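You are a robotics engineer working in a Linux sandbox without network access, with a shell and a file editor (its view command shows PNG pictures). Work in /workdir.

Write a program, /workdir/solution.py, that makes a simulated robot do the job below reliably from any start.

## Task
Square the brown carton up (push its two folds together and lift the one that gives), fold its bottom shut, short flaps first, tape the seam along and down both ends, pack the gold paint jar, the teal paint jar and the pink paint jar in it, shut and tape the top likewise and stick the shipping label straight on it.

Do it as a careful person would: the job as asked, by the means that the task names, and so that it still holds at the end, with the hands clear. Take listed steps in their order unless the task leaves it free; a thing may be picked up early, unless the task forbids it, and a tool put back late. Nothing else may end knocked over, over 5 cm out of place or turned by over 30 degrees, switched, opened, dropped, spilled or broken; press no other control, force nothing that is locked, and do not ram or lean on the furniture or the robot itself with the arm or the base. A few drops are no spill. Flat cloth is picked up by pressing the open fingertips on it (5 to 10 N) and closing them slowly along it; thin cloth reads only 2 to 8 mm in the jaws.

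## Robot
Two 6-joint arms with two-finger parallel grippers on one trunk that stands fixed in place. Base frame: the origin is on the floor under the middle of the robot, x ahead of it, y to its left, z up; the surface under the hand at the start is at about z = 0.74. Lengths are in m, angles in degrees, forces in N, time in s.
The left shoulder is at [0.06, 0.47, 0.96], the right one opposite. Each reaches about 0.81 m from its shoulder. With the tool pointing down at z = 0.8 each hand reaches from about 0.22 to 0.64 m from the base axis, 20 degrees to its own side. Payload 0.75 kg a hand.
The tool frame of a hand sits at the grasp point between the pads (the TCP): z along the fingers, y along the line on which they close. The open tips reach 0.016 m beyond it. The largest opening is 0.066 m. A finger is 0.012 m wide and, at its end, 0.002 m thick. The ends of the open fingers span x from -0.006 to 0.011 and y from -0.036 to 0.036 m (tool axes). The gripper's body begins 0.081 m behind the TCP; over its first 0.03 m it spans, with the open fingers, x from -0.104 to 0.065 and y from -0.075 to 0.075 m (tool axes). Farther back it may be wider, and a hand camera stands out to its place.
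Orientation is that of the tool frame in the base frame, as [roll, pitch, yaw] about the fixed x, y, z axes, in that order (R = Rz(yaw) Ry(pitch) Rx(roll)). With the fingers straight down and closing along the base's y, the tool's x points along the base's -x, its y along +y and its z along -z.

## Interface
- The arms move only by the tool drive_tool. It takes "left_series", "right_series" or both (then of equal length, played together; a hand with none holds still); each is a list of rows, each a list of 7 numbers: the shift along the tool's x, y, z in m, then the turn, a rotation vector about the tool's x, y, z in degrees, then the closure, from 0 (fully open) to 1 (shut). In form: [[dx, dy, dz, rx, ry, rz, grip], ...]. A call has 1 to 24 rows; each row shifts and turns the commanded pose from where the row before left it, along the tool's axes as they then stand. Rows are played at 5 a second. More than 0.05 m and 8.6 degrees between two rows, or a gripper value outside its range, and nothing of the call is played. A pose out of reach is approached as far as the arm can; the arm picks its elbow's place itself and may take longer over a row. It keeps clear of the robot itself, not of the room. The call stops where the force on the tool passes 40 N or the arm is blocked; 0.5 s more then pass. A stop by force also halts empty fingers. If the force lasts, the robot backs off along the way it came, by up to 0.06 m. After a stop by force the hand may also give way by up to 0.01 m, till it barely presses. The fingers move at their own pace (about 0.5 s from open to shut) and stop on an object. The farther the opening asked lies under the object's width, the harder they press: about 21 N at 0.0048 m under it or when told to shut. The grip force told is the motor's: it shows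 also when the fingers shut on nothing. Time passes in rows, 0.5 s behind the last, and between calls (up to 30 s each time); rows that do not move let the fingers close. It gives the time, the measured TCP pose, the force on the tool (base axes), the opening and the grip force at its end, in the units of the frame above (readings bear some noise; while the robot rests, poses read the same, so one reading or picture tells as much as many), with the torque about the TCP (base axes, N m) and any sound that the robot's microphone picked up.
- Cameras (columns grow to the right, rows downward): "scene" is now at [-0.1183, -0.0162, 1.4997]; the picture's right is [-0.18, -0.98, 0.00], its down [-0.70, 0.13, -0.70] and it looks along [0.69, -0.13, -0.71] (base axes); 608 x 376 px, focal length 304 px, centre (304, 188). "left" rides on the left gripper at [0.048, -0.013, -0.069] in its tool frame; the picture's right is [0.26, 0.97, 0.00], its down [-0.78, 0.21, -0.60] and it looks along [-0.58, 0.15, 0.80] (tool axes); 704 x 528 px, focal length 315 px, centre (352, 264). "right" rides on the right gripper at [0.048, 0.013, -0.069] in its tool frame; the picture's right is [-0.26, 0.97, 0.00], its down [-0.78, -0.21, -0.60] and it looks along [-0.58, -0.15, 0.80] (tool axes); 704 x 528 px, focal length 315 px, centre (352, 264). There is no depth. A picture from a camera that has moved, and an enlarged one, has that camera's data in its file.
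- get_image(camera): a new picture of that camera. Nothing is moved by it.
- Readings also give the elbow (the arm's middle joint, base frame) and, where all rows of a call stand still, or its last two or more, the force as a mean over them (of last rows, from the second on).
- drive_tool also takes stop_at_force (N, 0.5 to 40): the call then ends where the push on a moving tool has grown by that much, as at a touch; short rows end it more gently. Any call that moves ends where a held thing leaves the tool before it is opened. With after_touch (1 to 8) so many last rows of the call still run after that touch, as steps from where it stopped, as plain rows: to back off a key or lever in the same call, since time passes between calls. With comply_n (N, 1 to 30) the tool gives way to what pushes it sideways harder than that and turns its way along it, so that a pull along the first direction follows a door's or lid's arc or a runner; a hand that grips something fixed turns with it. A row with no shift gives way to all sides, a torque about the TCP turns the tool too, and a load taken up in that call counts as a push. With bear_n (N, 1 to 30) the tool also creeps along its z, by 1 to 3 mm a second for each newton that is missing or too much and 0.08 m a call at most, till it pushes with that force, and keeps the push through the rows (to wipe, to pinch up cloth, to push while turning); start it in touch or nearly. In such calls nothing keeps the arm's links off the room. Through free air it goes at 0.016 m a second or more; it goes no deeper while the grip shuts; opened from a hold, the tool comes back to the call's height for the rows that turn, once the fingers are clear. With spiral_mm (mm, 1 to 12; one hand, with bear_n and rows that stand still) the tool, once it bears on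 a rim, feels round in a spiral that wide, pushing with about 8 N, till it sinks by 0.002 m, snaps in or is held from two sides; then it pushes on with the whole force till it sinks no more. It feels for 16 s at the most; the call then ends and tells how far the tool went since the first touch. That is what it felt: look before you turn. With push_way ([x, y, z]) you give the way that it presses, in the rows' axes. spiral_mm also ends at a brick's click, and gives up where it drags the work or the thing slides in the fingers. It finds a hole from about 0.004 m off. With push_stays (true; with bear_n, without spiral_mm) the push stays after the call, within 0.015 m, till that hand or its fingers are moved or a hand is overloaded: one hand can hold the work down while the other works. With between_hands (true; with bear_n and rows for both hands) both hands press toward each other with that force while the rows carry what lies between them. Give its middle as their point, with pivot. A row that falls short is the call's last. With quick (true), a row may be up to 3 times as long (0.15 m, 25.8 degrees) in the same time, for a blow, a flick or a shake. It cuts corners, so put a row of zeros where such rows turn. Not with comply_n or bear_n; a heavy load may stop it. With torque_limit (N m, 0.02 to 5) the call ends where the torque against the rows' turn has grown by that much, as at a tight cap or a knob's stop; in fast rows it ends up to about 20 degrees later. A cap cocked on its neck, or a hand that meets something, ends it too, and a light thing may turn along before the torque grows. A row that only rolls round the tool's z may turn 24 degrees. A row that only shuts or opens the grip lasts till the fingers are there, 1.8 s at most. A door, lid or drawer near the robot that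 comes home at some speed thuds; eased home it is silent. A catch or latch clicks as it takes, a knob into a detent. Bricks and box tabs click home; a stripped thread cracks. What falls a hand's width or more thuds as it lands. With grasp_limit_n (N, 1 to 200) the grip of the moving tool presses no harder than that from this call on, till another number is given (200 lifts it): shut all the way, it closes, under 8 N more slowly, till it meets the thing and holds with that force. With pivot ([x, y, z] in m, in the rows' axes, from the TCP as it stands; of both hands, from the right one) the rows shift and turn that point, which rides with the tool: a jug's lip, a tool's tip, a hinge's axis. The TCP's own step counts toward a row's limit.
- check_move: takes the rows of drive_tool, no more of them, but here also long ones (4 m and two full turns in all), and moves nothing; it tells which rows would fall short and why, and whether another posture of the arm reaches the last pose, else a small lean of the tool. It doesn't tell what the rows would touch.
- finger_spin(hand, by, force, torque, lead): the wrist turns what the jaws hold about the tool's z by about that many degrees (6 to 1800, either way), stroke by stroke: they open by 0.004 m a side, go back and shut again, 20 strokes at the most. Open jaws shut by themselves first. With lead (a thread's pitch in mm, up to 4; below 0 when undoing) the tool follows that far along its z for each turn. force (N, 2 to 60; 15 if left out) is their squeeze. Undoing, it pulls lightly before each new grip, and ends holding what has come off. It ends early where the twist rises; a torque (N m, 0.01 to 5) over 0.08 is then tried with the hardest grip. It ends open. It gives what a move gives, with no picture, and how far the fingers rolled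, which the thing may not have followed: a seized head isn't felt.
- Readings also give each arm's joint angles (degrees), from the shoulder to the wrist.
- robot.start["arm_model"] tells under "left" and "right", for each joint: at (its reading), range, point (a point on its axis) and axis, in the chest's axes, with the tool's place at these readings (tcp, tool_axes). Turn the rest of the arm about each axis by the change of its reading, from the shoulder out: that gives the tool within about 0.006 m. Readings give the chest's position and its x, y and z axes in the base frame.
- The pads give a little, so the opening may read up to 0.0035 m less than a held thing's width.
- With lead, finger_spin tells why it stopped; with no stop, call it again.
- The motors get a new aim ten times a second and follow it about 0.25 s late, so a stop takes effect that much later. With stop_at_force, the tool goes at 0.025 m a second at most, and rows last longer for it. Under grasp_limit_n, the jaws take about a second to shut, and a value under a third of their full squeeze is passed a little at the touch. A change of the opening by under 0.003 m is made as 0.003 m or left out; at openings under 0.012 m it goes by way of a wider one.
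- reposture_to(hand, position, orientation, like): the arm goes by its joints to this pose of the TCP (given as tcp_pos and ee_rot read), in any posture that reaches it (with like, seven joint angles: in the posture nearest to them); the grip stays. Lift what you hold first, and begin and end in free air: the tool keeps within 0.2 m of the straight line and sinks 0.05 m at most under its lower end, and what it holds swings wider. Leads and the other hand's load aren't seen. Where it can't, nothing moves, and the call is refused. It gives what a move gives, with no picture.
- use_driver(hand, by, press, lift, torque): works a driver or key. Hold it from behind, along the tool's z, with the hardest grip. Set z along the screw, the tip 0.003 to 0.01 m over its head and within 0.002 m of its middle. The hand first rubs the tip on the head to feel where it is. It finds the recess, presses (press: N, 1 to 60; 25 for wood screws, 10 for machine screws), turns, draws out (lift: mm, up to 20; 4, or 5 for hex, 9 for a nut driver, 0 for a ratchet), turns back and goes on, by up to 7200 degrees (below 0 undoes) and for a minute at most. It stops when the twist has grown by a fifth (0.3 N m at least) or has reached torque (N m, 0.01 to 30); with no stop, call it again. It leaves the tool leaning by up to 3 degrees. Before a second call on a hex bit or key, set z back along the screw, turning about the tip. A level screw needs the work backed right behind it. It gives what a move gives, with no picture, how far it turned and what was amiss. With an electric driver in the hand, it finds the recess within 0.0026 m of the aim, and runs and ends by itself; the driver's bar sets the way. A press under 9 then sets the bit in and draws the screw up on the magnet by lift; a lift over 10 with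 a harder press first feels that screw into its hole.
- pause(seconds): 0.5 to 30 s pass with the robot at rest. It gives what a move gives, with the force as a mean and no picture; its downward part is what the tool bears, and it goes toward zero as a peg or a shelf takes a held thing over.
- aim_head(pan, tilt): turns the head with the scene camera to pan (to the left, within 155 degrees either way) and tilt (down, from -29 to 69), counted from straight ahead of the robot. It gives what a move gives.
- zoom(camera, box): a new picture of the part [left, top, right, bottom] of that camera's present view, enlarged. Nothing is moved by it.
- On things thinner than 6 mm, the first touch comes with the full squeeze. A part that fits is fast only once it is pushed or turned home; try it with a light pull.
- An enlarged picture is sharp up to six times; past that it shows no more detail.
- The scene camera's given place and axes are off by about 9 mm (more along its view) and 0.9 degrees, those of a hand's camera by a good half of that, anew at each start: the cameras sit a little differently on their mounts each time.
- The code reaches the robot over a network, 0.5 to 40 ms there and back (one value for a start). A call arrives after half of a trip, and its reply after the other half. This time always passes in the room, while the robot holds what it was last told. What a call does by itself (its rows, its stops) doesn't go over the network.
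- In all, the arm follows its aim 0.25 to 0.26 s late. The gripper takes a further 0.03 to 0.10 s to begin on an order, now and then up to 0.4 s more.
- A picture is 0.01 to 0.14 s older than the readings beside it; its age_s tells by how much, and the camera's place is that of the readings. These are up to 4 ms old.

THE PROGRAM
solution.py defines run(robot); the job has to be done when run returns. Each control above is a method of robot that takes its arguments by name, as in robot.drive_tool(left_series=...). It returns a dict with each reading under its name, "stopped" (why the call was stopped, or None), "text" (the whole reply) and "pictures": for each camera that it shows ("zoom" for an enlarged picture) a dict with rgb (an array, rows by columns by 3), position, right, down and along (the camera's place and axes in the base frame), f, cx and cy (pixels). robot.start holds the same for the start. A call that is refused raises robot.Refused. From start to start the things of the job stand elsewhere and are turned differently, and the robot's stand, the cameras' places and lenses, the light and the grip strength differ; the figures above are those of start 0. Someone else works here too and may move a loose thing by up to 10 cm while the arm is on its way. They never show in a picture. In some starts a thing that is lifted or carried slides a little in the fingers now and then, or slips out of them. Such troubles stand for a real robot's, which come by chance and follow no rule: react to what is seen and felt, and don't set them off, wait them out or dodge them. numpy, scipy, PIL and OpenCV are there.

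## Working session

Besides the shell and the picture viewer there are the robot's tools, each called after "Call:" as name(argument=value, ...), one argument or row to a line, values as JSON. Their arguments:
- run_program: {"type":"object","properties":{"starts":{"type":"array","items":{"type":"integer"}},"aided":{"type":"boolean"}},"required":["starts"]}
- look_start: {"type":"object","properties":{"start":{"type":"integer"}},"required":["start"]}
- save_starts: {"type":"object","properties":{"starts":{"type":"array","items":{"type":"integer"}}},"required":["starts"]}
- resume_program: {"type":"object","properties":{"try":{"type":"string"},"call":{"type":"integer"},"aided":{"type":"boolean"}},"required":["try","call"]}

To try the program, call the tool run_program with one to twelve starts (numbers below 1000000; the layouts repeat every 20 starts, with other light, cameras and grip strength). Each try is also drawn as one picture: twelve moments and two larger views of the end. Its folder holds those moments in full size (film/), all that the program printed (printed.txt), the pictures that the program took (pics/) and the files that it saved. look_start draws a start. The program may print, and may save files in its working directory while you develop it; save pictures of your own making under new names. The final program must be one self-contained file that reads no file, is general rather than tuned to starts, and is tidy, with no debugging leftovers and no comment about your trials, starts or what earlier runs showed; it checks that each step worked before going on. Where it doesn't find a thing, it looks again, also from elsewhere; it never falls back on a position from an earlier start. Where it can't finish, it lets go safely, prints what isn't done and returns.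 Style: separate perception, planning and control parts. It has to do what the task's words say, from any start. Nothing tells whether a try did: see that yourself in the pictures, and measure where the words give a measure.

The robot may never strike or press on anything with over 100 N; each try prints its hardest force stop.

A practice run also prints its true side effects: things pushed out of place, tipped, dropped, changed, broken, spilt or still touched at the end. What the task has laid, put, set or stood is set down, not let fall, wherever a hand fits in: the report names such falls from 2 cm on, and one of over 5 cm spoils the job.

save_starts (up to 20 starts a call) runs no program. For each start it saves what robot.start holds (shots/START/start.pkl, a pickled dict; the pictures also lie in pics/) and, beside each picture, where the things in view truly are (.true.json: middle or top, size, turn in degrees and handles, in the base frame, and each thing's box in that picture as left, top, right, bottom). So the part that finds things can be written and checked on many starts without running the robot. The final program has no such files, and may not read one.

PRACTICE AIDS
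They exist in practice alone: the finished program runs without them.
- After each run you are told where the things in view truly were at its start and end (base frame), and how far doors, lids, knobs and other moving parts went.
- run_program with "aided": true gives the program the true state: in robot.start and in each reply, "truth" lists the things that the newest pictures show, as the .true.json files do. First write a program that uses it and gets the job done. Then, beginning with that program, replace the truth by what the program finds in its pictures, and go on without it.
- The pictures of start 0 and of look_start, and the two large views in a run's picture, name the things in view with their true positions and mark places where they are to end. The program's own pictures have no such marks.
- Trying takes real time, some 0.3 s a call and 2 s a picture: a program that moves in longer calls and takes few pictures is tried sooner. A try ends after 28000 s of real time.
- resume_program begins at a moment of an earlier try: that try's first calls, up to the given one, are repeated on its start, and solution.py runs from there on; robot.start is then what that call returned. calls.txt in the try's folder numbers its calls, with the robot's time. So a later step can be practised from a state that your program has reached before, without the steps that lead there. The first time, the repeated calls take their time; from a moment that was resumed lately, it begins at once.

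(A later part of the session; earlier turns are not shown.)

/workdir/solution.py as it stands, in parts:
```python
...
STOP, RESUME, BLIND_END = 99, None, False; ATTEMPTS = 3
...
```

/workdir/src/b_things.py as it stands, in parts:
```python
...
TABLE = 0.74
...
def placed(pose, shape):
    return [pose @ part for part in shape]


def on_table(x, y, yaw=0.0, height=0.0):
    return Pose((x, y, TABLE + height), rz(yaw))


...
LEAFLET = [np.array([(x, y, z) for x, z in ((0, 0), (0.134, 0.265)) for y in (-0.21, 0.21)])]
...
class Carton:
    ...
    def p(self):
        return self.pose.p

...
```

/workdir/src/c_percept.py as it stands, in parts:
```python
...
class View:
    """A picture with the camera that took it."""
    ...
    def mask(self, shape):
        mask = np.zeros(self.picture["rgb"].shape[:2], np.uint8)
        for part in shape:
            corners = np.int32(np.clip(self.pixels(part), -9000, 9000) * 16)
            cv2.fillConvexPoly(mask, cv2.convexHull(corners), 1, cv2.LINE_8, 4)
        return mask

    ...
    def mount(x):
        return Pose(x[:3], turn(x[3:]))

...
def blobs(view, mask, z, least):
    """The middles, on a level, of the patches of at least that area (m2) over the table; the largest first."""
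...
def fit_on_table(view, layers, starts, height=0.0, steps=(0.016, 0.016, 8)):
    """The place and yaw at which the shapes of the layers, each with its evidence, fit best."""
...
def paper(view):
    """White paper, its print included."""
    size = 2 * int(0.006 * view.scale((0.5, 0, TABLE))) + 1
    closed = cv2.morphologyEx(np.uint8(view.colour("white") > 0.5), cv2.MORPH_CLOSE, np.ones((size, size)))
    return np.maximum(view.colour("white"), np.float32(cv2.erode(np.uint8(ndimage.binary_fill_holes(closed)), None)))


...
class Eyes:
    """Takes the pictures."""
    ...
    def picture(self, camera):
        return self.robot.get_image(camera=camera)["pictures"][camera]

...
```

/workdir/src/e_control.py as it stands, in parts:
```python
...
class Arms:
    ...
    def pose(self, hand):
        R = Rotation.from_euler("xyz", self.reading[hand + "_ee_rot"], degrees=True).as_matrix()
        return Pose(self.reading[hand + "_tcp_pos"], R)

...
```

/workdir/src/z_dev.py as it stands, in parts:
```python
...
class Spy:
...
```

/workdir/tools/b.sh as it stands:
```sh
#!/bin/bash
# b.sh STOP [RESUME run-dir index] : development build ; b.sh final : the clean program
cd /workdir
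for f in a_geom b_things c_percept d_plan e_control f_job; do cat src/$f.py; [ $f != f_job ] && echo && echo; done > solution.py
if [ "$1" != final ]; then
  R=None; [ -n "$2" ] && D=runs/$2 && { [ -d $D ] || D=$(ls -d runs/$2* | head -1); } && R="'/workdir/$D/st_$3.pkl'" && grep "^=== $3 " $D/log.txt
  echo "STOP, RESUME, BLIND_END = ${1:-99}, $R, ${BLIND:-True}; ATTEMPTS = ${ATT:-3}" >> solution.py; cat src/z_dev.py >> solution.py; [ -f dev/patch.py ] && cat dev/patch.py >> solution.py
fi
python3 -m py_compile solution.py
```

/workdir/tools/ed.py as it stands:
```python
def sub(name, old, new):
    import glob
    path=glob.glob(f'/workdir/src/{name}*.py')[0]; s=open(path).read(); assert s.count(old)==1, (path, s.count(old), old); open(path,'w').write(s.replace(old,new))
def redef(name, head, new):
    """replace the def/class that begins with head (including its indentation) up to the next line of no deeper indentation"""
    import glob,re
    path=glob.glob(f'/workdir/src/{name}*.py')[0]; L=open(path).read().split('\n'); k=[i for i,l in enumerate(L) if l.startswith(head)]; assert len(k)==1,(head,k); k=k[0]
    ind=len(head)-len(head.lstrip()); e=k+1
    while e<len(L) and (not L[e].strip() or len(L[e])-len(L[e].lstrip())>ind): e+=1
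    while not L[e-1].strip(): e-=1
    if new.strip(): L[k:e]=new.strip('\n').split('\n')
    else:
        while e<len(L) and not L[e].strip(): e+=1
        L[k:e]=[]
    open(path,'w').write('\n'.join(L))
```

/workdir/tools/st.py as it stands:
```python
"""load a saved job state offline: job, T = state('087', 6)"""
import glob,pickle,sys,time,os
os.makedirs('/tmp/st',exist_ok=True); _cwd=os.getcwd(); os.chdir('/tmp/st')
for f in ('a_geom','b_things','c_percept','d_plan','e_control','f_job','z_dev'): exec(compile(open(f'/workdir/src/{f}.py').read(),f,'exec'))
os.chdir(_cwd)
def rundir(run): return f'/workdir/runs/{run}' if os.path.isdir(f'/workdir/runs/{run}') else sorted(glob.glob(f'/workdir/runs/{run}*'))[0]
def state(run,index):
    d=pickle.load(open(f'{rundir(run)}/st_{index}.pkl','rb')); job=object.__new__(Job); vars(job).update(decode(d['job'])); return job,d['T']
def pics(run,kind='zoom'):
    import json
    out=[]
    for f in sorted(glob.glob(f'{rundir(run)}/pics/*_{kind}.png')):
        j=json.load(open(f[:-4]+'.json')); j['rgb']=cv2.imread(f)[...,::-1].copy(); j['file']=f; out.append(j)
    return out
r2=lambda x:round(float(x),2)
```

```bash
cd /workdir && sed -n 330,640p src/f_job.py
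```

```text
            return both(lambda hand: [hug(carton, hand, slopes[hand], gaps[hand] + gap, lift) for carton, gap, lift in points])

        way = [(step, -0.002, HUG_LIFT) for step in turning(first, last)]
        arms.approach(SHUT, **hugging((first, 0.04, 0.08), *way))
        arms.move(**hugging((first, 0.04, 0), (first, 0.018, 0)))
        arms.settle(*HANDS)
        self.carton_stayed()
        inward = both(lambda hand: SIDE[hand] * first.pose.R[:, 0])
        arms.feel(0.04, together=True, **inward)
        gaps = both(lambda hand: (hugging((first, 0, 0))[hand][0].p - arms.want(hand).p) @ inward[hand])
        arms.move(**hugging((first, -0.002, 0)))
        self.carton = last
        arms.move(**hugging(*way, (last, -0.002, 0.002)), step=0.02, swing=7, between_hands=True, bear_n=9)
        arms.move(**hugging((last, 0.05, 0.002)), step=0.008)
        arms.move(**hugging((last, 0.06, 0.1)))
        arms.park()
        require(self.see_carton({"roll": UPSIDE_DOWN}).roll == LYING, "the carton does not lie on its side")

    # ----- shutting and taping ------------------------------------------------------------------------

    def fold_shorts(self):
        """Pushes both short flaps in, then breaks their creases by pinching each against its wall."""
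        arms, carton = self.arms, self.see_carton()

        def pushing(*points):
            return both(lambda hand: [push_short(carton, hand, *point) for point in points])

        def pinching(*points):
            return both(lambda hand: [astride(carton, hand, *point) if isinstance(point, tuple) else point for point in points])

        arms.approach(closure(PUSHING_GAP), **pushing((-15, 0.06), (115,)))
        arms.move(**pushing((-15, 0.04)))
        arms.settle(*HANDS)
        self.carton_stayed()
        arms.move(**pushing(*((angle,) for angle in (-15, 0, 15, 30, 45, 60, 75, 90, 103, 116, 90, 60)), (45, 0.03)), step=0.008)
        self.carton = carton.but(flaps=(60, 0))
        arms.move(**pinching((-0.02, 0.065), OPEN, (-0.01, 0.055)), step=0.015)
        arms.move(**pinching((-0.012, 0.01), (-0.016, -0.025), closure(0.04), (-0.008, -0.025), closure(0.025), (-0.004, -0.025),
                             SHUT, SHUT), step=0.008)
        pinched = all(0.0025 < arms.opening(hand) < 0.011 for hand in HANDS)
        arms.move(**pinching(closure(0.03), (-0.01, -0.025), OPEN, (-0.016, -0.025), (-0.016, 0.09)), step=0.008)
        arms.park()
        self.carton = carton.but(flaps=SHORTS_IN)
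        require(pinched, "a short flap was not pinched")

    def fold_longs(self, carton):
        """Both hands fold the long flaps to a roof; the left one, its jaws astride the ridge, presses that flat and holds it."""
        arms, angles = self.arms, (-18, 0, 12, 24, 36, 48, 58)
        left = [push_long(carton, "left", angle + np.interp(angle, (0, 24), (0, 8))) for angle in angles]
        right = [push_long(carton, "right", angle) for angle in angles]
        arms.approach({"left": OPEN, "right": closure(HOLDING_GAP)}, left=[left[0].shifted(0.06 * UP), *left, on_seam(carton, 0, 0)],
                      right=[right[0].shifted(0.06 * UP), *right])
        arms.move(left=left[0].shifted(0.04 * UP), right=right[0].shifted(0.04 * UP))
        arms.settle(*HANDS)
        self.carton_stayed()
        arms.move(left=left, right=right, step=0.007)
        arms.move(left=[on_seam(carton, -0.004, 0.024), on_seam(carton, -0.002, 0.012)], step=0.006, swing=4)
        arms.move(right=right[-1] @ Pose((0, 0, -0.07)), step=0.012)
        arms.move(left=(on_seam(carton, 0, -0.014), closure(HOLDING_GAP)), step=0.006)
        arms.park("right")
        self.carton = carton.but(flaps=FLAPS_SHUT, skew=0.0)
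        return self.see_carton()

    def hover_over_gun(self):
        """Gives the gun once it has stayed where it was seen. If someone has moved it, that is its place from then on."""
        for _ in range(ATTEMPTS):
            before, gun = self.gun, self.see_gun()
            if before is not None and norm(gun.p - before.p) > 0.025:
                self.gun_home = gun
            down, rise, _ = gun_pickup(gun)
            self.arms.approach(OPEN, right=[down[0].shifted(0, 0, 0.04), *down, *rise])
            self.arms.move(right=down[0].toward(down[1], 0.15))
            self.arms.settle("right")
            if filled(self.eyes.close_up(gun.p, 0.25), "vivid", placed(gun, GUN_ROLL + GUN_RED)) > 0.7:
                return gun
            self.arms.park("right")
        raise Trouble("the tape gun does not stay in its place")

    def take_gun(self):
        arms = self.arms
        down, rise, spin = gun_pickup(self.hover_over_gun())
        self.gun = None
        arms.move(right=down[1], step=0.015)
        pressed = max(0.0, -arms.lag("right")[2] - 0.003)
        arms.move(right=[down[1].shifted(0, 0, pressed), SHUT, SHUT])
        arms.hold("right", "tape gun")
        arms.move(right=rise, step=0.015)
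        arms.move(right=spin, step=0.025, swing=7)

    def return_gun(self):
        """Allows for how far from its place the gun ended before."""
        arms = self.arms
        down, rise, spin = gun_pickup(self.gun_home.shifted(-self.gun_drift), askew=10)
        way = spin[::-1] + [rise[-1], down[1].shifted(0, 0, 0.07)]
        arms.glide(right=[posture_for("right", way + [down[1]])])
        arms.move(right=way[1:], step=0.025, swing=7)
        arms.move(right=down[1].shifted(0, 0, 0.002), step=0.008)
        arms.move(right=[OPEN, OPEN, down[0], down[0].shifted(0, 0, 0.05)], step=0.015)
        arms.park("right")
        self.gun = self.gun_home
        self.gun_drift = np.clip(self.gun_drift + self.see_gun() @ GUN_MIDDLE - self.gun_home @ GUN_MIDDLE, -0.03, 0.03)

    def tidy_gun(self):
        def in_place():
            off = self.gun_home.inverse() @ self.gun
            return norm(off @ GUN_MIDDLE - GUN_MIDDLE) < 0.038 and abs(off.yaw) < 26

        if not in_place():
            self.take_gun()
            self.return_gun()
        require(in_place(), "the tape gun is not back in its place")

    def roll(self, carton, *points, step=0.005):
        """Takes the roller through the points and gives what was heard: the tape rips wherever it takes hold."""
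        heard = len(self.arms.sounds)
        self.arms.move(right=[taping(carton, self.grip, *point) for point in points], step=step, swing=3)
        return self.arms.sounds[heard:]

    def press(self, carton, points, where):
        """Goes on through the points till the tape takes hold, and gives that point."""
        point = next((point for point in points if "rip" in self.roll(carton, point)), None)
        require(point is not None, f"the tape did not stick to the {where}")
        return point

    def tape_far_wall(self, carton):
        """Presses the tape on, rolls it down the wall and up to the edge, and ends over the top."""
        roll, self.grip = partial(self.roll, carton), SWUNG_GRIP
        self.arms.glide(right=[posture_for("right", [taping(carton, self.grip, *point) for point in TAPE_ROUTE])])
        roll((0.16, 0.04, -20), step=0.02)
        self.see_grip()
        roll((0.16, 0.04, -25), (0.155, -0.012, -25), step=0.02)
        self.see_grip()
        roll((0.15, -0.018, -25))
        along, *_ = self.press(carton, [(u, -0.018, -25) for u in np.arange(0.118, 0.07, -0.005)], "far wall")
        for push in (0.004, 0.009, 0.014):
            roll((along - push, -0.018, -25), (along - push, -0.034, -25))
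            roll((along - push, -0.016, -25))
            held = "rip" in roll((along - push, 0.016, -25))
            roll((0.13, 0.022, -25), step=0.01)
            if held:
                break
            roll((0.145, 0.02, -25), (0.14, -0.018, -25), step=0.01)
        roll((0.13, 0.04, -20), (0.112, 0.045, -5), (0.1, 0.045, 8), step=0.01)

    def tape_top(self, carton):
        """On the way the left hand leaves the seam to the roller and rests lightly beside it."""
        arms, roll = self.arms, partial(self.roll, carton)

        def roll_to(along, z):
            return self.press(carton, [(along, z - deeper, 8) for deeper in (0, 0.005, 0.01)], "top")[1]

        self.see_grip()
        roll((0.09, 0.03, 8), step=0.01)
        along, z, _ = self.press(carton, [(0.09 - 0.003 * k, 0.008 - 0.005 * k, 8) for k in range(7)], "top")
        roll((along, z - 0.005, 8))
        z = roll_to(0.04, z - 0.005)
        arms.move(left=[arms.want("left").shifted(0, 0, 0.03), SHUT, beside_seam(carton, -0.04, 0.08, 0.045),
                        beside_seam(carton, 0, 0.08, 0.04)], step=0.015)
        z = roll_to(-0.03, roll_to(0.005, z))
        arms.move(left=[beside_seam(carton, 0, 0.05, up) for up in (0.038, 0.025)], step=0.008)
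        arms.feel(0.05, left=-UP)
        arms.move(left=arms.want("left").shifted(0, 0, -0.004))
        roll((-0.095, roll_to(-0.065, z), 8))
        roll((-0.1, 0.03, 8), (-0.12, 0.033, 25), (-0.138, 0.028, 50), (-0.137, 0.015, 64), step=0.008)

    def tape_near_wall(self, carton, began):
        """Rolling down this wall cuts the tape off; till then it must have held together."""
        roll = partial(self.roll, carton)
        self.see_grip()
        roll((-0.137, 0.012, 64), (-0.127, -0.002, 68), step=0.008)
        points = [(-0.105 + 0.01 * k, 0.002 + 0.0055 * k, 70 + 2 * k, 0.003 + 0.004 * k) for k in range(5)]
        along, z, *stance = self.press(carton, points, "near wall")
        whole = "snap" not in self.arms.sounds[began:]
        any("snap" in roll((along, z - down, *stance)) for down in (0.02, 0.032, 0.044))
        roll((-0.13, 0, 68), (-0.15, 0.04, 40), (-0.16, 0.06, 15), step=0.01)
        roll((-0.1, 0.1, 0), (0.06, 0.12, -10), step=0.02)
        return whole

    def shut_and_tape(self):
        arms, carton = self.arms, self.fold_longs(self.see_carton({"flaps": SHORTS_IN}, {"flaps": HALF_SHUT}))
        self.take_gun()
        self.tape_far_wall(carton)
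        began = len(arms.sounds)
        self.tape_top(carton)
        whole = self.tape_near_wall(carton, began)
        arms.move(left=[beside_seam(carton, 0, 0.055, 0.028), (beside_seam(carton, 0, 0.06, 0.05), OPEN), OPEN], step=0.01)
        arms.park("left")
        self.return_gun()
        carton = self.see_carton({"flaps": HALF_SHUT})
        require(whole, "the tape tore off")
        require(is_taped(self.eyes.close_up(carton.p, 0.18), carton), "the tape does not run along the seam and down the wall")
        if carton.is_tube:
            self.carton = lying_after(carton)

    # ----- the label ----------------------------------------------------------------------------------

    def take_label(self, label, tilt, azimuth):
        """Feels for the feeder's top and front, then pinches the end that juts out. Gives what the arm's reading is off by."""
        arms, off = self.arms, np.zeros(3)

        def grip(**offsets):
            return label_grip(label.shifted(off), tilt, azimuth=azimuth, **offsets)

        arms.approach(SHUT, left=label_route(label, label_place(self.carton), tilt, azimuth))
        arms.move(left=grip(along=0.03, up=0.025))
        arms.settle("left")
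        arms.feel(0.055, left=-UP)
        off += UP * (arms.tip("left")[2] - FEEDER_TOP - 0.007)
        arms.move(left=[grip(along=0.03, up=0.015), grip(along=-0.045, up=0.015), closure(0.035), grip(along=-0.045)], step=0.015)
        arms.settle("left")
        arms.move(left=grip(along=0.004), step=0.008)
        arms.feel(0.045, left=label.R[:, 0])
        off += label.R[:, 0] * ((arms.pose("left").p - grip().p) @ label.R[:, 0] - 0.0195)
        arms.move(left=[grip(along=0.003), SHUT, SHUT], step=0.008)
        arms.move(left=[grip(along=-back, up=up) for back, up in
                        ((0, 0.008), (0.01, 0.015), (0.03, 0.02), (0.06, 0.03), (0.11, 0.05))], step=0.005)
        arms.move(left=grip(along=-0.11, up=0.11))
        return off

    def aim_label(self, grips):
        """Holds the label over the carton. Gives its place there, and the place to aim at for it to get there."""
        arms = self.arms
        for _ in range(ATTEMPTS):
            place = label_place(self.carton)
            shown = place.shifted(SHOWING_SHIFT)
            arms.move(left=grips(shown, (0.017, 0.07)), step=0.012, swing=4)
            arms.settle("left")
            now = self.glimpse_carton()
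            if is_near(now, self.carton):
                break
            self.carton = now
        pinch = shown @ Pose((LABEL_PINCH + 0.017, 0, 0.07))
        hanging = seen(find_hanging_label(self.eyes.close_up(place.p, 0.14), pinch), "label in the hand")
        return place, (pinch @ hanging.inverse() @ shown).shifted(-SHOWING_SHIFT)

    def stick_label(self):
        """The left hand lays the label on, far end first; the right one tacks that end and then presses the rest down."""
        arms, label, carton = self.arms, self.see_label(), self.see_carton()
        room = Room(self.furniture + [carton.shape.reshape(-1, 3)], self.table_edge)
        tilt, azimuth = plan_label(room, label, label_place(carton))
        off = Pose(self.take_label(label, tilt, azimuth) @ label.R)

        def grips(place, *points):
            return [label_grip(place @ off, 20 - 80 * up, along, up, azimuth) for along, up in points]

        place, aim = self.aim_label(grips)
        arms.move(left=grips(aim, (0.017, 0.07), (0.015, 0.05), (0.011, 0.04), (0.007, 0.028), (0.004, 0.015), (0.003, 0.01)), step=0.005)
        arms.feel(0.03, left=-UP)
        arms.move(left=arms.want("left").shifted(0, 0, 0.005))
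        arms.approach(SHUT, right=[on_label(place, 0.04, 0, 0.05)])
        arms.move(right=on_label(place, 0.04, 0, 0.018))
        arms.feel(0.04, right=-UP)
        down = (place.inverse() @ arms.want("right") @ FINGERTIP)[2] - 0.001
        arms.move(left=[(arms.want("left").shifted(0, 0, 0.005), closure(0.012)), *grips(aim, (-0.012, 0.01), (-0.04, 0.014))], step=0.005)
        arms.move(left=grips(aim, (-0.08, 0.05)))
        arms.park("left")
        for spot in ((0, 0), (-0.04, 0.02), (-0.04, -0.018), (0.04, -0.018), (0.04, 0.02)):
            arms.move(right=[arms.want("right").shifted(0, 0, 0.02), *(on_label(place, *spot, z) for z in (down + 0.02, down))], step=0.008)
        arms.move(right=arms.want("right").shifted(0, 0, 0.04))
        arms.park("right")
        stuck = find_label(self.eyes.close_up(place.p, 0.14), place.p[2], (place.yaw,), place.p)
        require(stuck is not None and abs(wrap(stuck.yaw - place.yaw, 180)) < 10, "the label is not straight on the carton")

    # ----- the whole ----------------------------------------------------------------------------------

    def let_go(self):
        """Puts back a jar or the tape gun, leaves anything else where it is, and parks the arms."""
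        arms = self.arms
        arms.relax()
        if arms.holds("right") == "tape gun":
            arms.move(right=arms.want("right").shifted(unit(arms.want("right").p - self.carton.p) * 0.03 + 0.08 * UP), step=0.015)
        if arms.holds("left") == "jar":
            height = max(arms.want("left").p[2], self.jar_home.p[2] + 0.19)
            arms.move(left=[Pose((*pose.p[:2], height), pose.R) for pose in (arms.want("left"), self.jar_home)])
            self.set_jar_down(self.jar_home)
        free = [hand for hand in HANDS if arms.holds(hand) != "tape gun" and hand not in arms.parked()]
        if free:
            arms.move(**{hand: [closure(min(FULL_OPENING, arms.opening(hand) + 0.008))] * 2 for hand in free})
            with suppress(Trouble):
                arms.move(**{hand: arms.want(hand) @ Pose((0, 0, -0.04)) for hand in free}, step=0.012)
            arms.park(*free)
        if arms.holds("right"):
            self.return_gun()

    def succeeds(self, name, step, *arguments):
        try:
            step(*arguments)
            return True
        except (Trouble, self.arms.robot.Refused) as trouble:
            print(f"Trying to {name}: {trouble}.")
            return False

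    def attempt(self, *step):
        for _ in range(ATTEMPTS):
            if self.succeeds(*step):
                return True
            if not any(self.succeeds("let go", self.let_go) for _ in range(ATTEMPTS)):
                break
        return False


def run(robot):
    job = Job(robot)
    steps = job.steps()
    while steps and job.attempt(*steps[0]):
        del steps[0]
    print("Not done: " + ", ".join(name for name, *_ in steps) + "." if steps else "The carton is packed, taped and labelled.")
```

```bash
cd /workdir && cat > /tmp/lf.py <<'EOF'
exec(open('tools/st.py').read())
rows=[]
views={}
for r in sorted(glob.glob('runs/10[34]*')):
    r=r[5:]
    job,T=state(r,1)
    v=View(pics(r,'scene')[5],job.eyes.mount,job.eyes.grey)
    views[r]=(v,T.get('carton leaflet'),job.table_edge)
pickle.dump({r:(v.picture,job.eyes.mount.p,v.pose.p,v.pose.R,v.grey,t,e) for r,(v,t,e) in views.items()},open('/tmp/lf.pkl','wb'))
ims=[]
for r,(v,t,e) in list(views.items()):
    im=v.picture['rgb'][...,::-1].copy(); p=np.uint8(paper(v)*255); im[...,2]=np.maximum(im[...,2]//2,p); ims.append(im[:200])
cv2.imwrite('/tmp/lf.png',np.vstack([np.hstack(ims[k:k+3]) for k in range(0,24,3)]))
print(list(views.values())[0][1])
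EOF
python3 /tmp/lf.py
```

```text
None
```

View /tmp/lf.png

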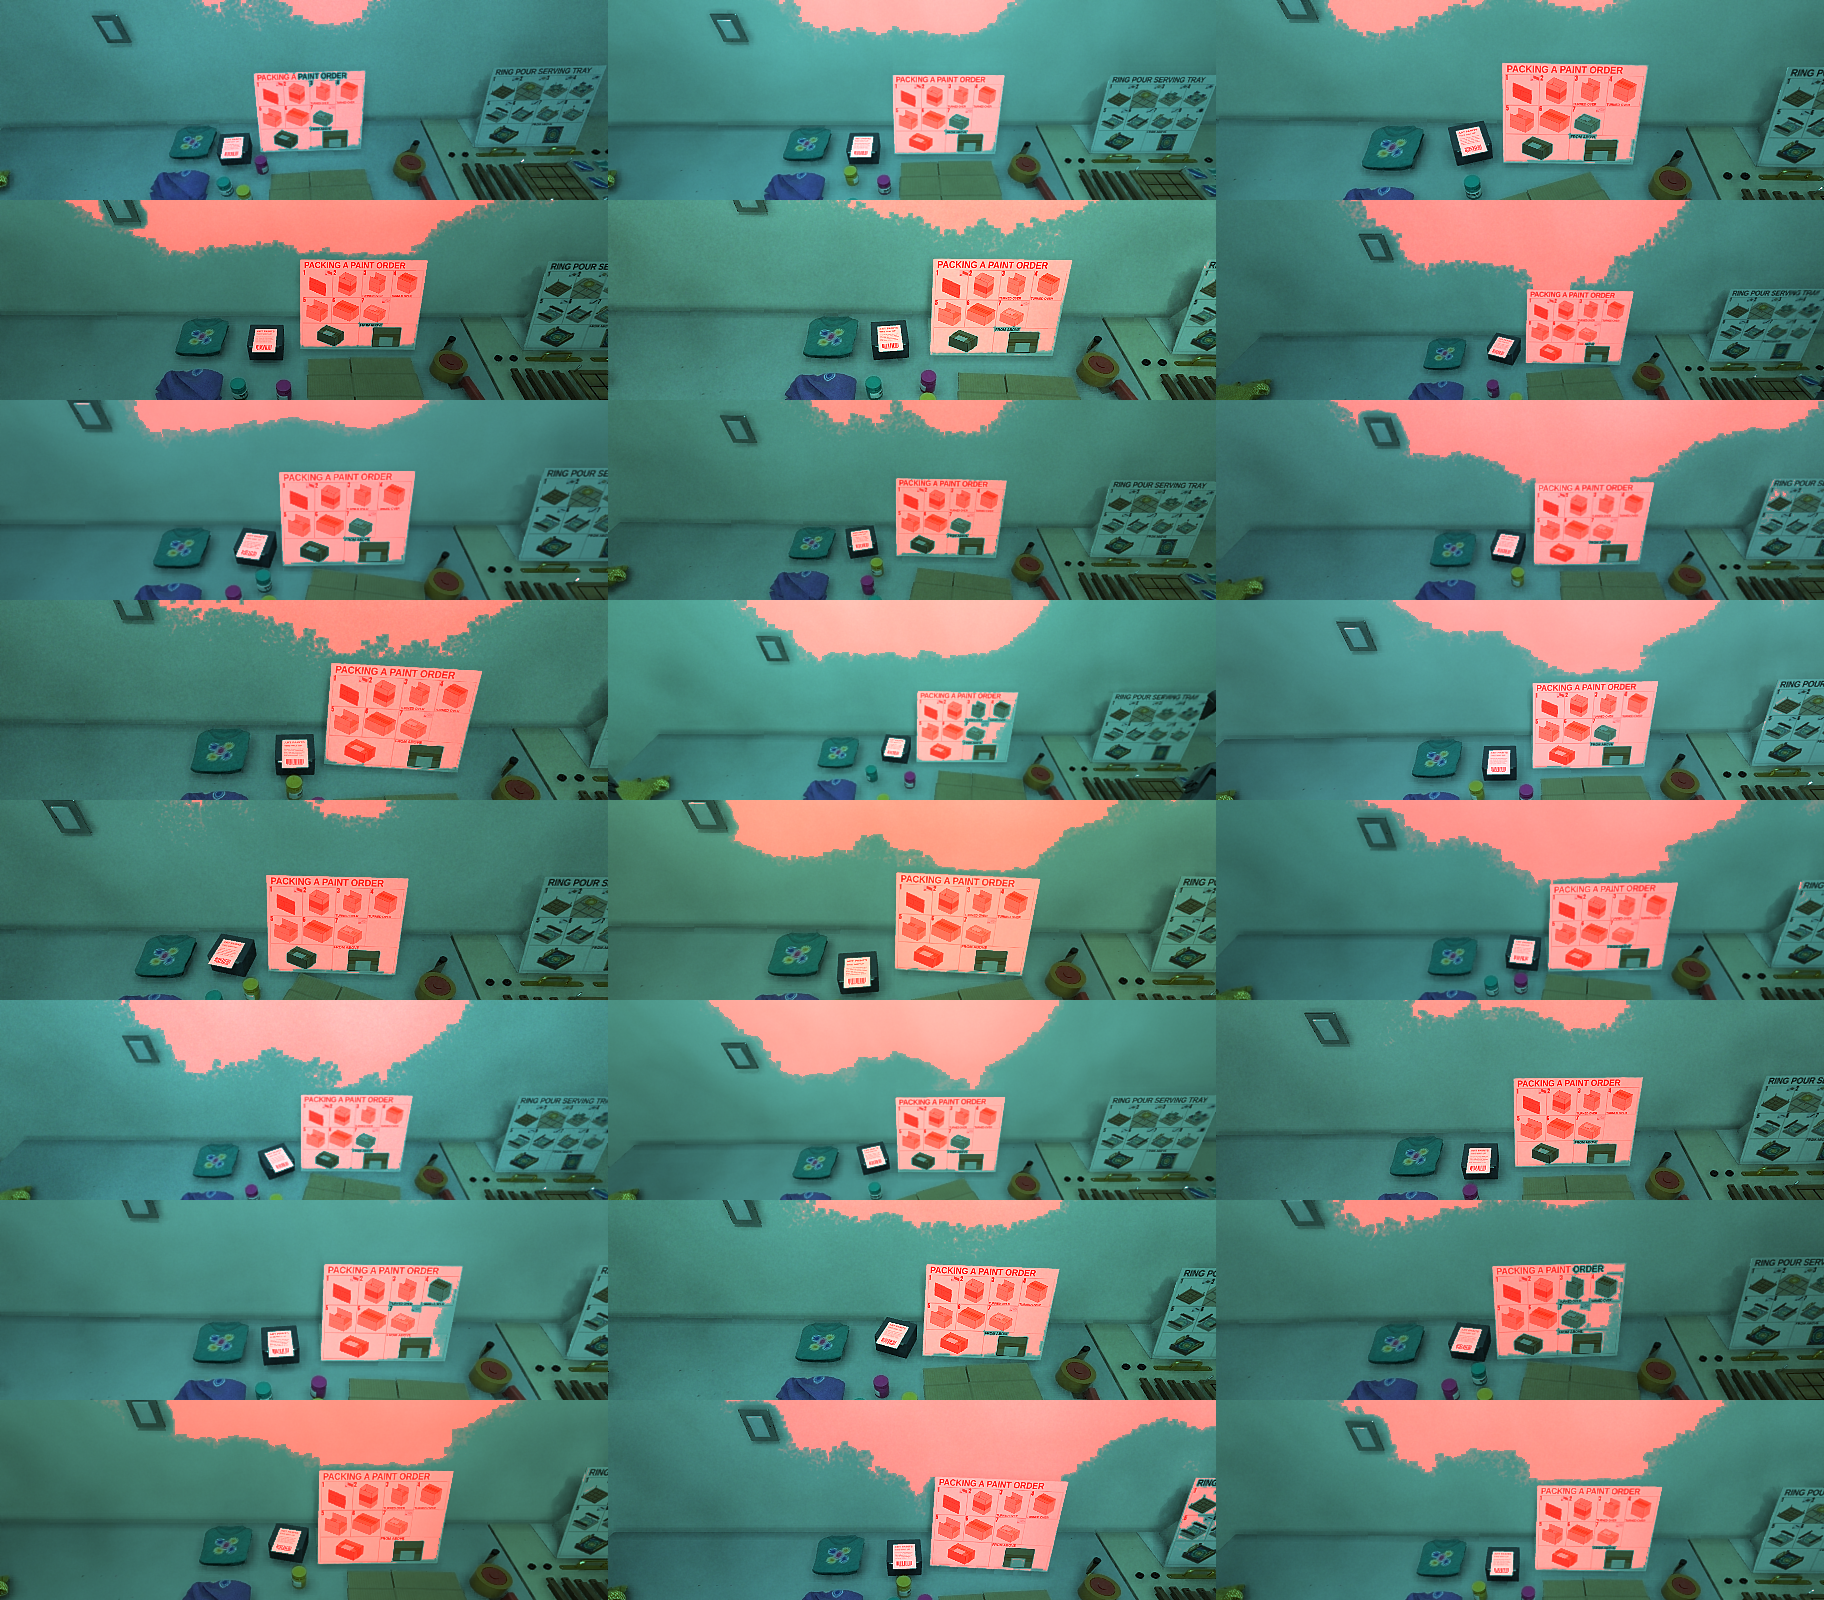

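```bash
cd /workdir && python3 - <<'EOF'
exec(open('tools/ed.py').read())
redef('c_','def find_leaflet','''
def find_leaflet(view, table_edge):
    """The middle of the foot of the leaflet that stands behind the work, x toward its back, or None."""
    foot = on_table(table_edge + 0.36, 0)
    sheet = paper(view) * view.mask(placed(foot, [LEAFLET[0] * (1, 3, 1)]))
    starts = [(foot.p[0], middle[1], 0) for middle in blobs(view, sheet, TABLE + 0.13, 0.03)]
    return fit_on_table(view, [(2 * sheet - 1, LEAFLET)], starts) if starts else None
''')
EOF
cat > /tmp/lf.py <<'EOF'
exec(open('tools/st.py').read())
for r in sorted(glob.glob('runs/10[34]*')):
    r=r[5:]
    job,T=state(r,1)
    v=View(pics(r,'scene')[5],job.eyes.mount,job.eyes.grey)
    f=find_leaflet(v,job.table_edge); t=T.get('carton leaflet')
    print(r, round(job.table_edge,3), None if f is None else (np.round(f.p[:2],3), round(f.yaw,1)), None if (t is None or f is None) else np.round((f@(0.067,0,0))[:2]-np.array(t['middle'] if 'middle' in t else t['top'])[:2],3) if isinstance(t,dict) else t)
EOF
python3 /tmp/lf.py
```

```text
103_start30 0.296 (array([ 0.667, -0.03 ]), np.float64(3.0)) None
103_start31 0.288 (array([ 0.66 , -0.153]), np.float64(0.2)) NoneTraceback (most recent call last):
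  File "/tmp/lf.py", line 7, in <module>
    print(r, round(job.table_edge,3), None if f is None else (np.round(f.p[:2],3), round(f.yaw,1)), None if (t is None or f is None) else np.round((f@(0.067,0,0))[:2]-np.array(t['middle'] if 'middle' in t else t['top'])[:2],3) if isinstance(t,dict) else t)
                                                                                                                                                                                                                  ~^^^^^^^
KeyError: 'top'
```

```bash
cd /workdir && cat > /tmp/lf.py <<'EOF'
exec(open('tools/st.py').read())
for r in sorted(glob.glob('runs/10[34]*')):
    r=r[5:]
    job,T=state(r,1)
    v=View(pics(r,'scene')[5],job.eyes.mount,job.eyes.grey)
    f=find_leaflet(v,job.table_edge); t=T.get('carton leaflet')
    c=None if t is None else [x for k,x in t.items() if k in('centre','center','position','middle','pos')]
    print(r, round(job.table_edge,3), None if f is None else (np.round(f.p[:2],3), round(float(f.yaw),1)), None if not c or f is None else np.round((f@(0.067,0,0))[:2]-np.array(c[0])[:2],3))
print(t)
EOF
python3 /tmp/lf.py; cat src/z_dev.py | head -170
```

```text
103_start30 0.296 (array([ 0.667, -0.03 ]), 3.0) None
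103_start31 0.288 (array([ 0.66 , -0.153]), 0.2) None
103_start32 0.22 (array([ 0.577, -0.15 ]), -0.2) [-0.004 -0.001]
103_start33 0.296 (array([ 0.657, -0.196]), 0.2) None
103_start35 0.248 (array([ 0.608, -0.281]), 0.5) None
103_start36 0.248 (array([ 0.61 , -0.254]), -0.2) None
103_start37 0.248 (array([ 0.602, -0.15 ]), 0.8) [-0.005 -0.005]
103_start38 0.292 (array([ 0.655, -0.152]), 1.0) None
103_start39 0.248 (array([ 0.607, -0.268]), -0.5) [ 0.006 -0.006]
103_start40 0.216 (array([ 0.56 , -0.274]), -3.2) [-0.01  -0.002]
103_start41 0.244 (array([ 0.616, -0.257]), 3.7) [-0.014 -0.002]
103_start42 0.216 (array([ 0.572, -0.256]), 0.5) [-0.009 -0.006]
104_start43 0.212 (array([ 0.557, -0.087]), -2.0) None
104_start44 0.212 (array([ 0.57 , -0.176]), 0.0) [ 0.005 -0.008]
104_start47 0.216 (array([ 0.574, -0.302]), 0.0) [ 0.009 -0.008]
104_start49 0.216 (array([ 0.574, -0.206]), 0.5) [-0.006 -0.006]
104_start52 0.22 (array([ 0.576, -0.151]), -0.5) None
104_start54 0.212 (array([ 0.568, -0.204]), 0.0) None
104_start55 0.244 (array([ 0.602, -0.283]), 1.8) [-0.009 -0.003]
104_start56 0.248 (array([ 0.608, -0.249]), -0.8) None
104_start57 0.248 (array([ 0.613, -0.15 ]), 3.2) None
104_start59 0.244 (array([ 0.602, -0.266]), 0.0) [ 0.001 -0.003]
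104_start60 0.22 (array([ 0.58 , -0.282]), -0.2) [ 0.009 -0.006]
104_start62 0.216 (array([ 0.571, -0.251]), 0.2) None
None

# ---------------- development harness (not part of the final program) ----------------
import pickle, os, sys, time, traceback, dataclasses
np.set_printoptions(precision=4, suppress=True, linewidth=250)
_LOG = open('log.txt', 'w')
def log(*a): print(*a, file=_LOG, flush=True)
def mm(v): return '[' + ' '.join(str(int(round(x * 1000))) for x in np.ravel(v)) + ']'
def ii(v): return '[' + ' '.join(str(int(round(x))) for x in np.ravel(v)) + ']'
def true_carton(T, top=False):
    """pose in the program's convention, skew, flap angles"""
    T = {n[13:]: t for n, t in T.items() if n.startswith('brown carton') and 'inside' not in n}
    if len(T) < 4: return None
    th = [t['now'] if n != 'back wall' else 180 - t['now'] for n, t in T.items() if n.endswith('wall')]; th = th[0] if th else 90
    s = .15 * vec(-cos(th), sin(th), 0); n = vec(sin(th), cos(th), 0); h = .00175
    mid = {'front': -s / 2 - (0, h, 0), 'back': s / 2 + (0, h, 0), 'left': vec(.11, 0, 0) + h * n, 'right': vec(-.11, 0, 0) - h * n}; a = []; b = []
    for name, t in T.items():
        w = name.split()
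        if not w: a.append(mid['front']); b.append(t['centre'])
        elif w[-1] == 'wall': a.append(mid[w[0]]); b.append(t['centre'])
        elif w[-1] == 'flap': a.append(mid[w[0]] + vec(0, 0, (.048 if w[0] in ('front', 'back') else .044) * (1 if w[1] == 'top' else -1))); b.append(t['pivot'])
    a, b = np.array(a), np.array(b); R = Rotation.align_vectors(b - b.mean(0), a - a.mean(0))[0].as_matrix()
    K = Pose(b.mean(0) - R @ a.mean(0), R @ np.diag((-1, -1, 1) if top else (-1, 1, -1)))
    return K, (th - 90 if top else 90 - th), {''.join(w[0] for w in n.split()): t['now'] for n, t in T.items() if n.endswith('flap')}
def heading_roll(K):
    heading = atan(K.R[1, 0], K.R[0, 0]) + 90; z = rz(-heading) @ K.R[:, 2]
    return wrap(heading), wrap(atan(z[0], z[2]) + 90) - 90, np.degrees(np.arcsin(K.R[2, 0]))
class Spy:
    def __init__(s, robot):
        s._r = robot; s.start = robot.start; s.Refused = robot.Refused; s.n = 0; s.T = {}; s.fresh = {}; s.job = None; s.hist = {}; s.cT = {}; s.upd(robot.start); s.last = ''
    def upd(s, r):
        if r.get('truth'): s.fresh = {t['name']: t for t in r['truth']}; s.T.update(s.fresh); s.hist[s.n] = s.fresh
        if true_carton(s.fresh): s.cT = s.fresh
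    def top(s): return not s.job.carton.is_tube
    def carton(s):
        t = true_carton(s.fresh, s.top())
        if not t: return ''
        K, skew, fl = t
        return f"C{mm(K.p)} hrt{ii(heading_roll(K))} sk{skew:.0f} " + ' '.join(f'{k}={v:.0f}' for k, v in sorted(fl.items()) if abs(v) > 2.5)
    def where(s):
        f = sys._getframe(2); out = []
        while f:
            if isinstance(f.f_locals.get('self'), Job) and f.f_code.co_name not in ('attempt', 'succeeds', '<lambda>', '<genexpr>'): out.append(f'{f.f_code.co_name}:{f.f_lineno}')
            f = f.f_back
        return out[0] if out else ''
    def __getattr__(s, name):
        def f(**kw):
            try: r = getattr(s._r, name)(**kw)
            except s.Refused as e: s.n += 1; log(f'#{s.n} !! REFUSED', name, e); raise
            s.n += 1; s.upd(r); line = f"#{s.n} {s.where()}"
            if name == 'drive_tool':
                for h in HANDS:
                    if h + '_series' in kw:
                        p = np.array(r[h + '_tcp_pos']); w = s.job.arms.want(h); R = Rotation.from_euler('xyz', r[h + '_ee_rot'], degrees=True).as_matrix(); rot = turn_of(R @ w.R.T)
                        line += f" |{h[0]} p{mm(p)} e{mm(p - w.p)}" + (f" r{ii(rot)}" if norm(rot) > 2.5 else '') + f" F{ii(r[h + '_ft_force'])} w{r[h + '_width'] * 1000:.1f}"
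                c = s.carton()
                log(line, '|| ' + c if c != s.last else '', s.extra()); s.last = c
            elif name in ('zoom', 'get_image'): log(line, name, kw.get('camera'))
            extra = [l for l in r['text'].split('\n') if 'heard' in l or 'out of reach' in l or 'would meet' in l]
            if r.get('stopped') or extra: log(f'#{s.n} !!', r.get('stopped') or '', ' '.join(extra)[:260])
            return r
        return f
    def roller(s):
        g = s.fresh.get('red tape gun')
        if not g or g['centre'][2] < .8 or not g.get('handles'): return None
        Gm = s.job.arms.pose('right') @ SWUNG_GRIP.inverse(); I = Gm.inverse(); a, b = I @ g['centre'], I @ g['handles'][0]; e = a - b
        R = ry(atan(-e[2], e[0])) @ rz(atan(e[1], norm(e[::2])) - 10); return Gm @ Pose((a + b) / 2 - R @ (-.188, .042, 0), R)
    def extra(s):
        G = s.roller() if s.job.arms.opening('right') > .015 and s.where().startswith(('roll', 'tape_')) else None
        if G:
            G = s.job.carton.rim.inverse() @ G if not (t := true_carton(s.fresh, s.top())) else (t[0] @ Pose((0, 0, .048))).inverse() @ G; n = G.R[:, 0]
            return f"roller{mm(G.p)} lean{atan(n[0], -n[2]):.0f} side{atan(n[1], norm(n[::2])):.0f}"
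        if 'label' in s.where() and (t := s.fresh.get('shipping label')):
            K = true_carton(s.cT, True); rel = K and norm((K[0].inverse() @ t['centre'])[:2]) < .15
            return f"label{mm(K[0].inverse() @ t['centre']) + 'rel' if rel else mm(t['centre'])} yaw{wrap(t['yaw'] + 90 - (K[0].yaw if rel else 0), 180):.0f} tilt{t['tilt']} z{mm(t['foot_top_z'])}"
        if 'jar' in s.where() and (t := true_carton(s.fresh, s.top())) and s.top():
            return ' '.join(f"{c}{mm(t[0].inverse() @ j['centre'])}t{j['tilt']}" for c in JARS if (j := s.fresh.get(c + ' paint jar')) and norm((t[0].inverse() @ j['centre'])[:2]) < .12)
        return ''
def encode(o):
    if isinstance(o, Pose): return ('@Pose', o.p, o.R)
    if isinstance(o, Carton): return ('@Carton', dataclasses.astuple(o))
    if isinstance(o, (View, Arm, Arms, Eyes)): return ('@' + type(o).__name__, encode({k: v for k, v in vars(o).items() if k not in ('robot', 'reading', 'hsv')}))
    if isinstance(o, dict): return {k: encode(v) for k, v in o.items()}
    if isinstance(o, list): return [encode(v) for v in o]
    return o
def decode(o):
    if isinstance(o, tuple) and o and isinstance(o[0], str) and o[0][0] == '@':
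        if o[0] == '@Pose': return Pose(*o[1:])
        if o[0] == '@Carton': return Carton(*o[1])
        x = object.__new__(globals()[o[0][1:]]); vars(x).update(decode(o[1])); vars(x).pop('hsv', 0); return x
    if isinstance(o, dict): return {k: decode(v) for k, v in o.items()}
    if isinstance(o, list): return [decode(v) for v in o]
    return o
def spied(name, after):
    old = getattr(Job, name)
    def new(job, *a, **k):
        r = old(job, *a, **k); after(job, job.arms.robot, r, *a); return r
    setattr(Job, name, new)
def _carton(job, spy, r, *a):
    t = true_carton(spy.cT, spy.top()); c = job.carton
    log('>> saw carton', mm((c.x, c.y)), f'h{c.heading:.1f} roll{c.roll:.0f} sk{c.skew:.1f} fl{c.flaps[1]}', *(('ERR', mm(c.p - t[0].p), f'h{wrap(c.heading - heading_roll(t[0])[0]):.1f} sk{c.skew - t[1]:.1f}') if t else ()))
def _jar(job, spy, r, colour):
    t = spy.fresh.get(colour + ' paint jar'); log('>> saw', colour, mm(r[:2]), *(('ERR', mm((r - t['centre'])[:2]), 'tilt', t['tilt']) if t else ()))
def _gun(job, spy, r):
    t = spy.fresh.get('red tape gun'); G = t and Pose(t['centre'], rz(t['yaw'])) @ Pose((.1415, -.0505, 0))
    log('>> saw gun', mm(r.p[:2]), f'{r.yaw:.0f}', *(('ERR at grip', mm(G.inverse() @ (r @ TAKING_GRIP.p) - TAKING_GRIP.p), f'{r.yaw - G.yaw:.1f}') if t else ()))
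def _label(job, spy, r):
    t = spy.fresh.get('shipping label'); log('>> saw label', mm(r.p[:2]), f'{r.yaw:.0f}', *(('ERR', mm(r.p - t['centre']), f"{wrap(r.yaw - t['yaw'] - 90, 180):.1f}") if t else ()))
def _grip(job, spy, r):
    r = job.grip
    G = job.arms.pose('right') @ r.inverse(); t = spy.roller(); I = job.carton.rim.inverse()
    log('>> saw grip', mm(r.p), f'pitch{atan(r.R[0, 2], -r.R[2, 2]):.0f} roller', mm(I @ G.p), *(('ERR', mm(I @ G.p - I @ t.p)) if t else ()), f"grip{job.arms.reading['right_gripper_force']}")
    _GRIPS.append(dict(view=encode(job.eyes.zoomed), tool=encode(job.arms.pose('right')), true=encode(t), carton=encode(job.carton))); pickle.dump(_GRIPS, open('grips.pkl', 'wb'))
_GRIPS = []; _close_up = Eyes.close_up
def _cu(eyes, *a): Eyes.zoomed = _close_up(eyes, *a); return Eyes.zoomed
Eyes.close_up = _cu
for _n, _f in (('see_grip', _grip), ('see_carton', _carton), ('see_jar', _jar), ('see_gun', _gun), ('see_label', _label)): spied(_n, _f)
def _logged(name):
    old = globals()[name]
    def new(*a, **k):
        r = old(*a, **k); log('>>', name, f'{mm(r.p)} {r.yaw:.0f}' if isinstance(r, Pose) else r); return r
    globals()[name] = new
for _n in ('find_hanging_label', 'find_label', 'is_taped', 'lies_in', 'find_leaflet', 'table_grey', 'find_table_edge'): _logged(_n)
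_filled = filled
def filled(view, name, shape):
    r = _filled(view, name, shape)
    if sys._getframe(1).f_code.co_name in ('hover_over_gun', 'stick_label'): log('>> filled', name, f'{r:.2f}')
    return r
_SEEN = []; _SPY = []; _find_carton = find_carton
def find_carton(view, guess, *a):
    r = _find_carton(view, guess, *a)
    if _SPY: _SEEN.append(dict(view=encode(view), guess=encode(guess), others=encode(list(a)), found=encode(r), T=_SPY[0].cT, n=_SPY[0].n))
    return r
def _plan(name):
    old = globals()[name]
    def new(*a, **k):
        t = time.time(); r = old(*a, **k)
        f = lambda x: f'C{mm((x.x, x.y))}h{x.heading:.0f}' if isinstance(x, Carton) else np.round(x, 3).tolist() if isinstance(x, (float, np.ndarray)) else x
        log('>>', name, *map(f, r if isinstance(r, tuple) else [r]), f'strain {_STRAIN[0]:.2f} ({time.time() - t:.0f}s)'); return r
    globals()[name] = new
_STRAIN = [0]; _easiest = easiest
def easiest(strain, *a):
    x = _easiest(strain, *a); _STRAIN[0] = strain(x); return x
for _n in [n for n in globals() if n.startswith('plan_')]: _plan(_n)
def run(robot):
    spy = Spy(robot); job = spy.job = Job(spy); first = 0; t0 = time.time(); _SPY[:] = [spy]
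    if RESUME:
        d = pickle.load(open(RESUME, 'rb')); vars(job).update(decode(d['job'])); spy.n = d['n']; first = d['index']; spy.T = {**d['T'], **spy.T}; spy.cT = spy.cT or d['T']
        job.arms.robot = job.eyes.robot = spy; job.arms.reading = robot.start
    steps = job.steps(); vars(job).setdefault('jar_home', None); vars(job).setdefault('gun_drift', np.zeros(3)); vars(job).setdefault('overbends', list(OVERBENT_SKEWS)); [vars(a).setdefault('parked', True) for a in job.arms.arms.values()]; vars(job.eyes).setdefault('hand_greys', dict(left=128., right=128.))
    global print
    print = lambda *a, **k: __builtins__['print'](*a, **k) if k else (log('>> SAYS', *a), sys.stdout.write(' '.join(map(str, a)) + '\n'))
    try:
        for index in range(first, min(len(steps), STOP + 1) + 1):
            pickle.dump(dict(job=encode(vars(job)), n=spy.n, index=index, T=spy.T), open(f'st_{index}.pkl', 'wb'))
            if index == min(len(steps), STOP + 1): log(f'=== {index} END (after call {spy.n}, t={job.arms.reading["time_s"]}, real {time.time() - t0:.0f})'); break
            log(f'=== {index} {steps[index][0]} (after call {spy.n}, t={job.arms.reading["time_s"]}, real {time.time() - t0:.0f})')
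            if not job.attempt(*steps[index]): log('=== GAVE UP'); break
    except Exception: log('=== CRASH', traceback.format_exc()); sys.stdout.write(traceback.format_exc()[-600:])
    pickle.dump(spy.hist, open('truth.pkl', 'wb')); pickle.dump(_SEEN, open('seen.pkl', 'wb'))
    if BLIND_END: robot.aim_head(pan=0, tilt=-29); robot.get_image(camera='scene')
```

```bash
cd /workdir && ATT=3 BLIND=False tools/b.sh 99 104_start62 17
```

```text
=== 17 stick the label on (after call 530, t=1058.2, real 1612)
```

Call:
resume_program(
  try="runs/104_start62",
  call=530,
  aided=true,
)

```text
start 62: the program crashed; ended at 1062 s after 0 calls; force stops 0; side effects: none; picture: runs/105_start62/film.png
truly, at the start (base frame, m): brown carton middle [0.378, -0.175, 0.742], turned -90.0 degrees; gold paint jar middle [0.423, 0.154, 0.772], turned 150.0 degrees; brown carton inside top [0.336, -0.175, 0.818], turned -90.0 degrees; teal paint jar middle [0.307, 0.054, 0.772], turned 155.0 degrees; pink paint jar middle [0.405, -0.013, 0.772], turned -124.0 degrees; shipping label middle [0.52, 0.08, 0.815], turned -90.0 degrees; brown carton back wall middle [0.378, -0.325, 0.751], turned to 178.0 degrees (shut 90.0, open 0.0); brown carton back top flap middle [0.464, -0.325, 0.751], turned to 0.0 degrees (shut 90.0, open 0.0); brown carton left wall middle [0.378, -0.14, 0.748], turned to 2.0 degrees (shut 90.0, open 0.0); brown carton front top flap middle [0.464, -0.175, 0.742], turned to 0.0 degrees (shut 90.0, open 0.0); brown carton back bottom flap middle [0.292, -0.325, 0.751], turned to 0.0 degrees (shut 90.0, open 0.0); brown carton left top flap middle [0.46, -0.14, 0.748], turned to 0.0 degrees (shut 90.0, open 0.0); label feeder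 middle [0.546, 0.08, 0.777], turned -90.0 degrees; brown carton front bottom flap middle [0.292, -0.175, 0.742], turned to 0.0 degrees (shut 90.0, open 0.0); brown carton left bottom flap middle [0.296, -0.14, 0.748], turned to 0.0 degrees (shut 90.0, open 0.0); purple t-shirt middle [0.349, 0.303, 0.761], its own corners (two of the hem, then the upper outer ends) [[0.306, 0.295, 0.745], [0.292, 0.322, 0.742], [0.335, 0.258, 0.741], [0.292, 0.376, 0.741]], the middle of its top edge [0.388, 0.292, 0.746], 27% lying open
truly, at the end (base frame, m): brown carton middle [0.411, -0.065, 0.79], turned -41.0 degrees; gold paint jar middle [0.393, -0.085, 0.775], turned 168.0 degrees; brown carton inside top [0.36, -0.123, 0.748], turned -41.0 degrees; teal paint jar middle [0.323, -0.158, 0.775], turned 174.0 degrees; pink paint jar middle [0.363, -0.129, 0.775], turned -37.0 degrees; shipping label middle [0.52, 0.08, 0.815], turned -90.0 degrees; light switch rocker middle [0.735, 0.5, 1.143], turned to 7.0 degrees (shut -7.0, open 7.0)
truly, parts that move: brown carton back wall turns from 90 (shut) to 0 (open) degrees: 178 at the start, 47.5 to 178 on the way, 90.7 at the end; brown carton back top flap turns from 90 (shut) to 0 (open) degrees: 0 at the start, -1.7 to 91 on the way, 90.6 at the end; brown carton left wall turns from 90 (shut) to 0 (open) degrees: 2 at the start, 2 to 132.5 on the way, 89.3 at the end; brown carton front top flap turns from 90 (shut) to 0 (open) degrees: 0 at the start, -0.8 to 91 on the way, 91 at the end; brown carton back bottom flap turns from 90 (shut) to 0 (open) degrees: 0 at the start, 0 to 90.1 on the way, 90 at the end; brown carton left top flap turns from 90 (shut) to 0 (open) degrees: 0 at the start, -8 to 172 on the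 way, 102.4 at the end; brown carton front bottom flap turns from 90 (shut) to 0 (open) degrees: 0 at the start, 0 to 90.4 on the way, 90 at the end; brown carton left bottom flap turns from 90 (shut) to 0 (open) degrees: 0 at the start, -9.5 to 172 on the way, 89.7 at the end
Traceback (most recent call last):
  File "solution.py", line 2260, in run
    spy = Spy(robot); job = spy.job = Job(spy); first = 0; t0 = time.time(); _SPY[:] = [spy]
                                      ~~~^^^^^
  File "solution.py", line 1505, in __init__
    self.arms, self.eyes = Arms(robot), Eyes(robot)
                                        ~~~~^^^^^^^
  File "solution.py", line 705, in __init__
    self.hand_greys = {hand: table_grey(View(robot.start["pictures"][hand])) for hand in HANDS}
                                             ~~~~~~~~~~~~~~~~~~~~~~~^^^^^^
KeyError: 'left'
```

```bash
cd /workdir && python3 - <<'EOF'
exec(open('tools/ed.py').read())
sub('z_',"    spy = Spy(robot); job","    if RESUME: Eyes.__init__ = lambda *a: None\n    spy = Spy(robot); job")
EOF
ATT=3 BLIND=False tools/b.sh 99 104_start62 17
```

```text
=== 17 stick the label on (after call 530, t=1058.2, real 1612)
```

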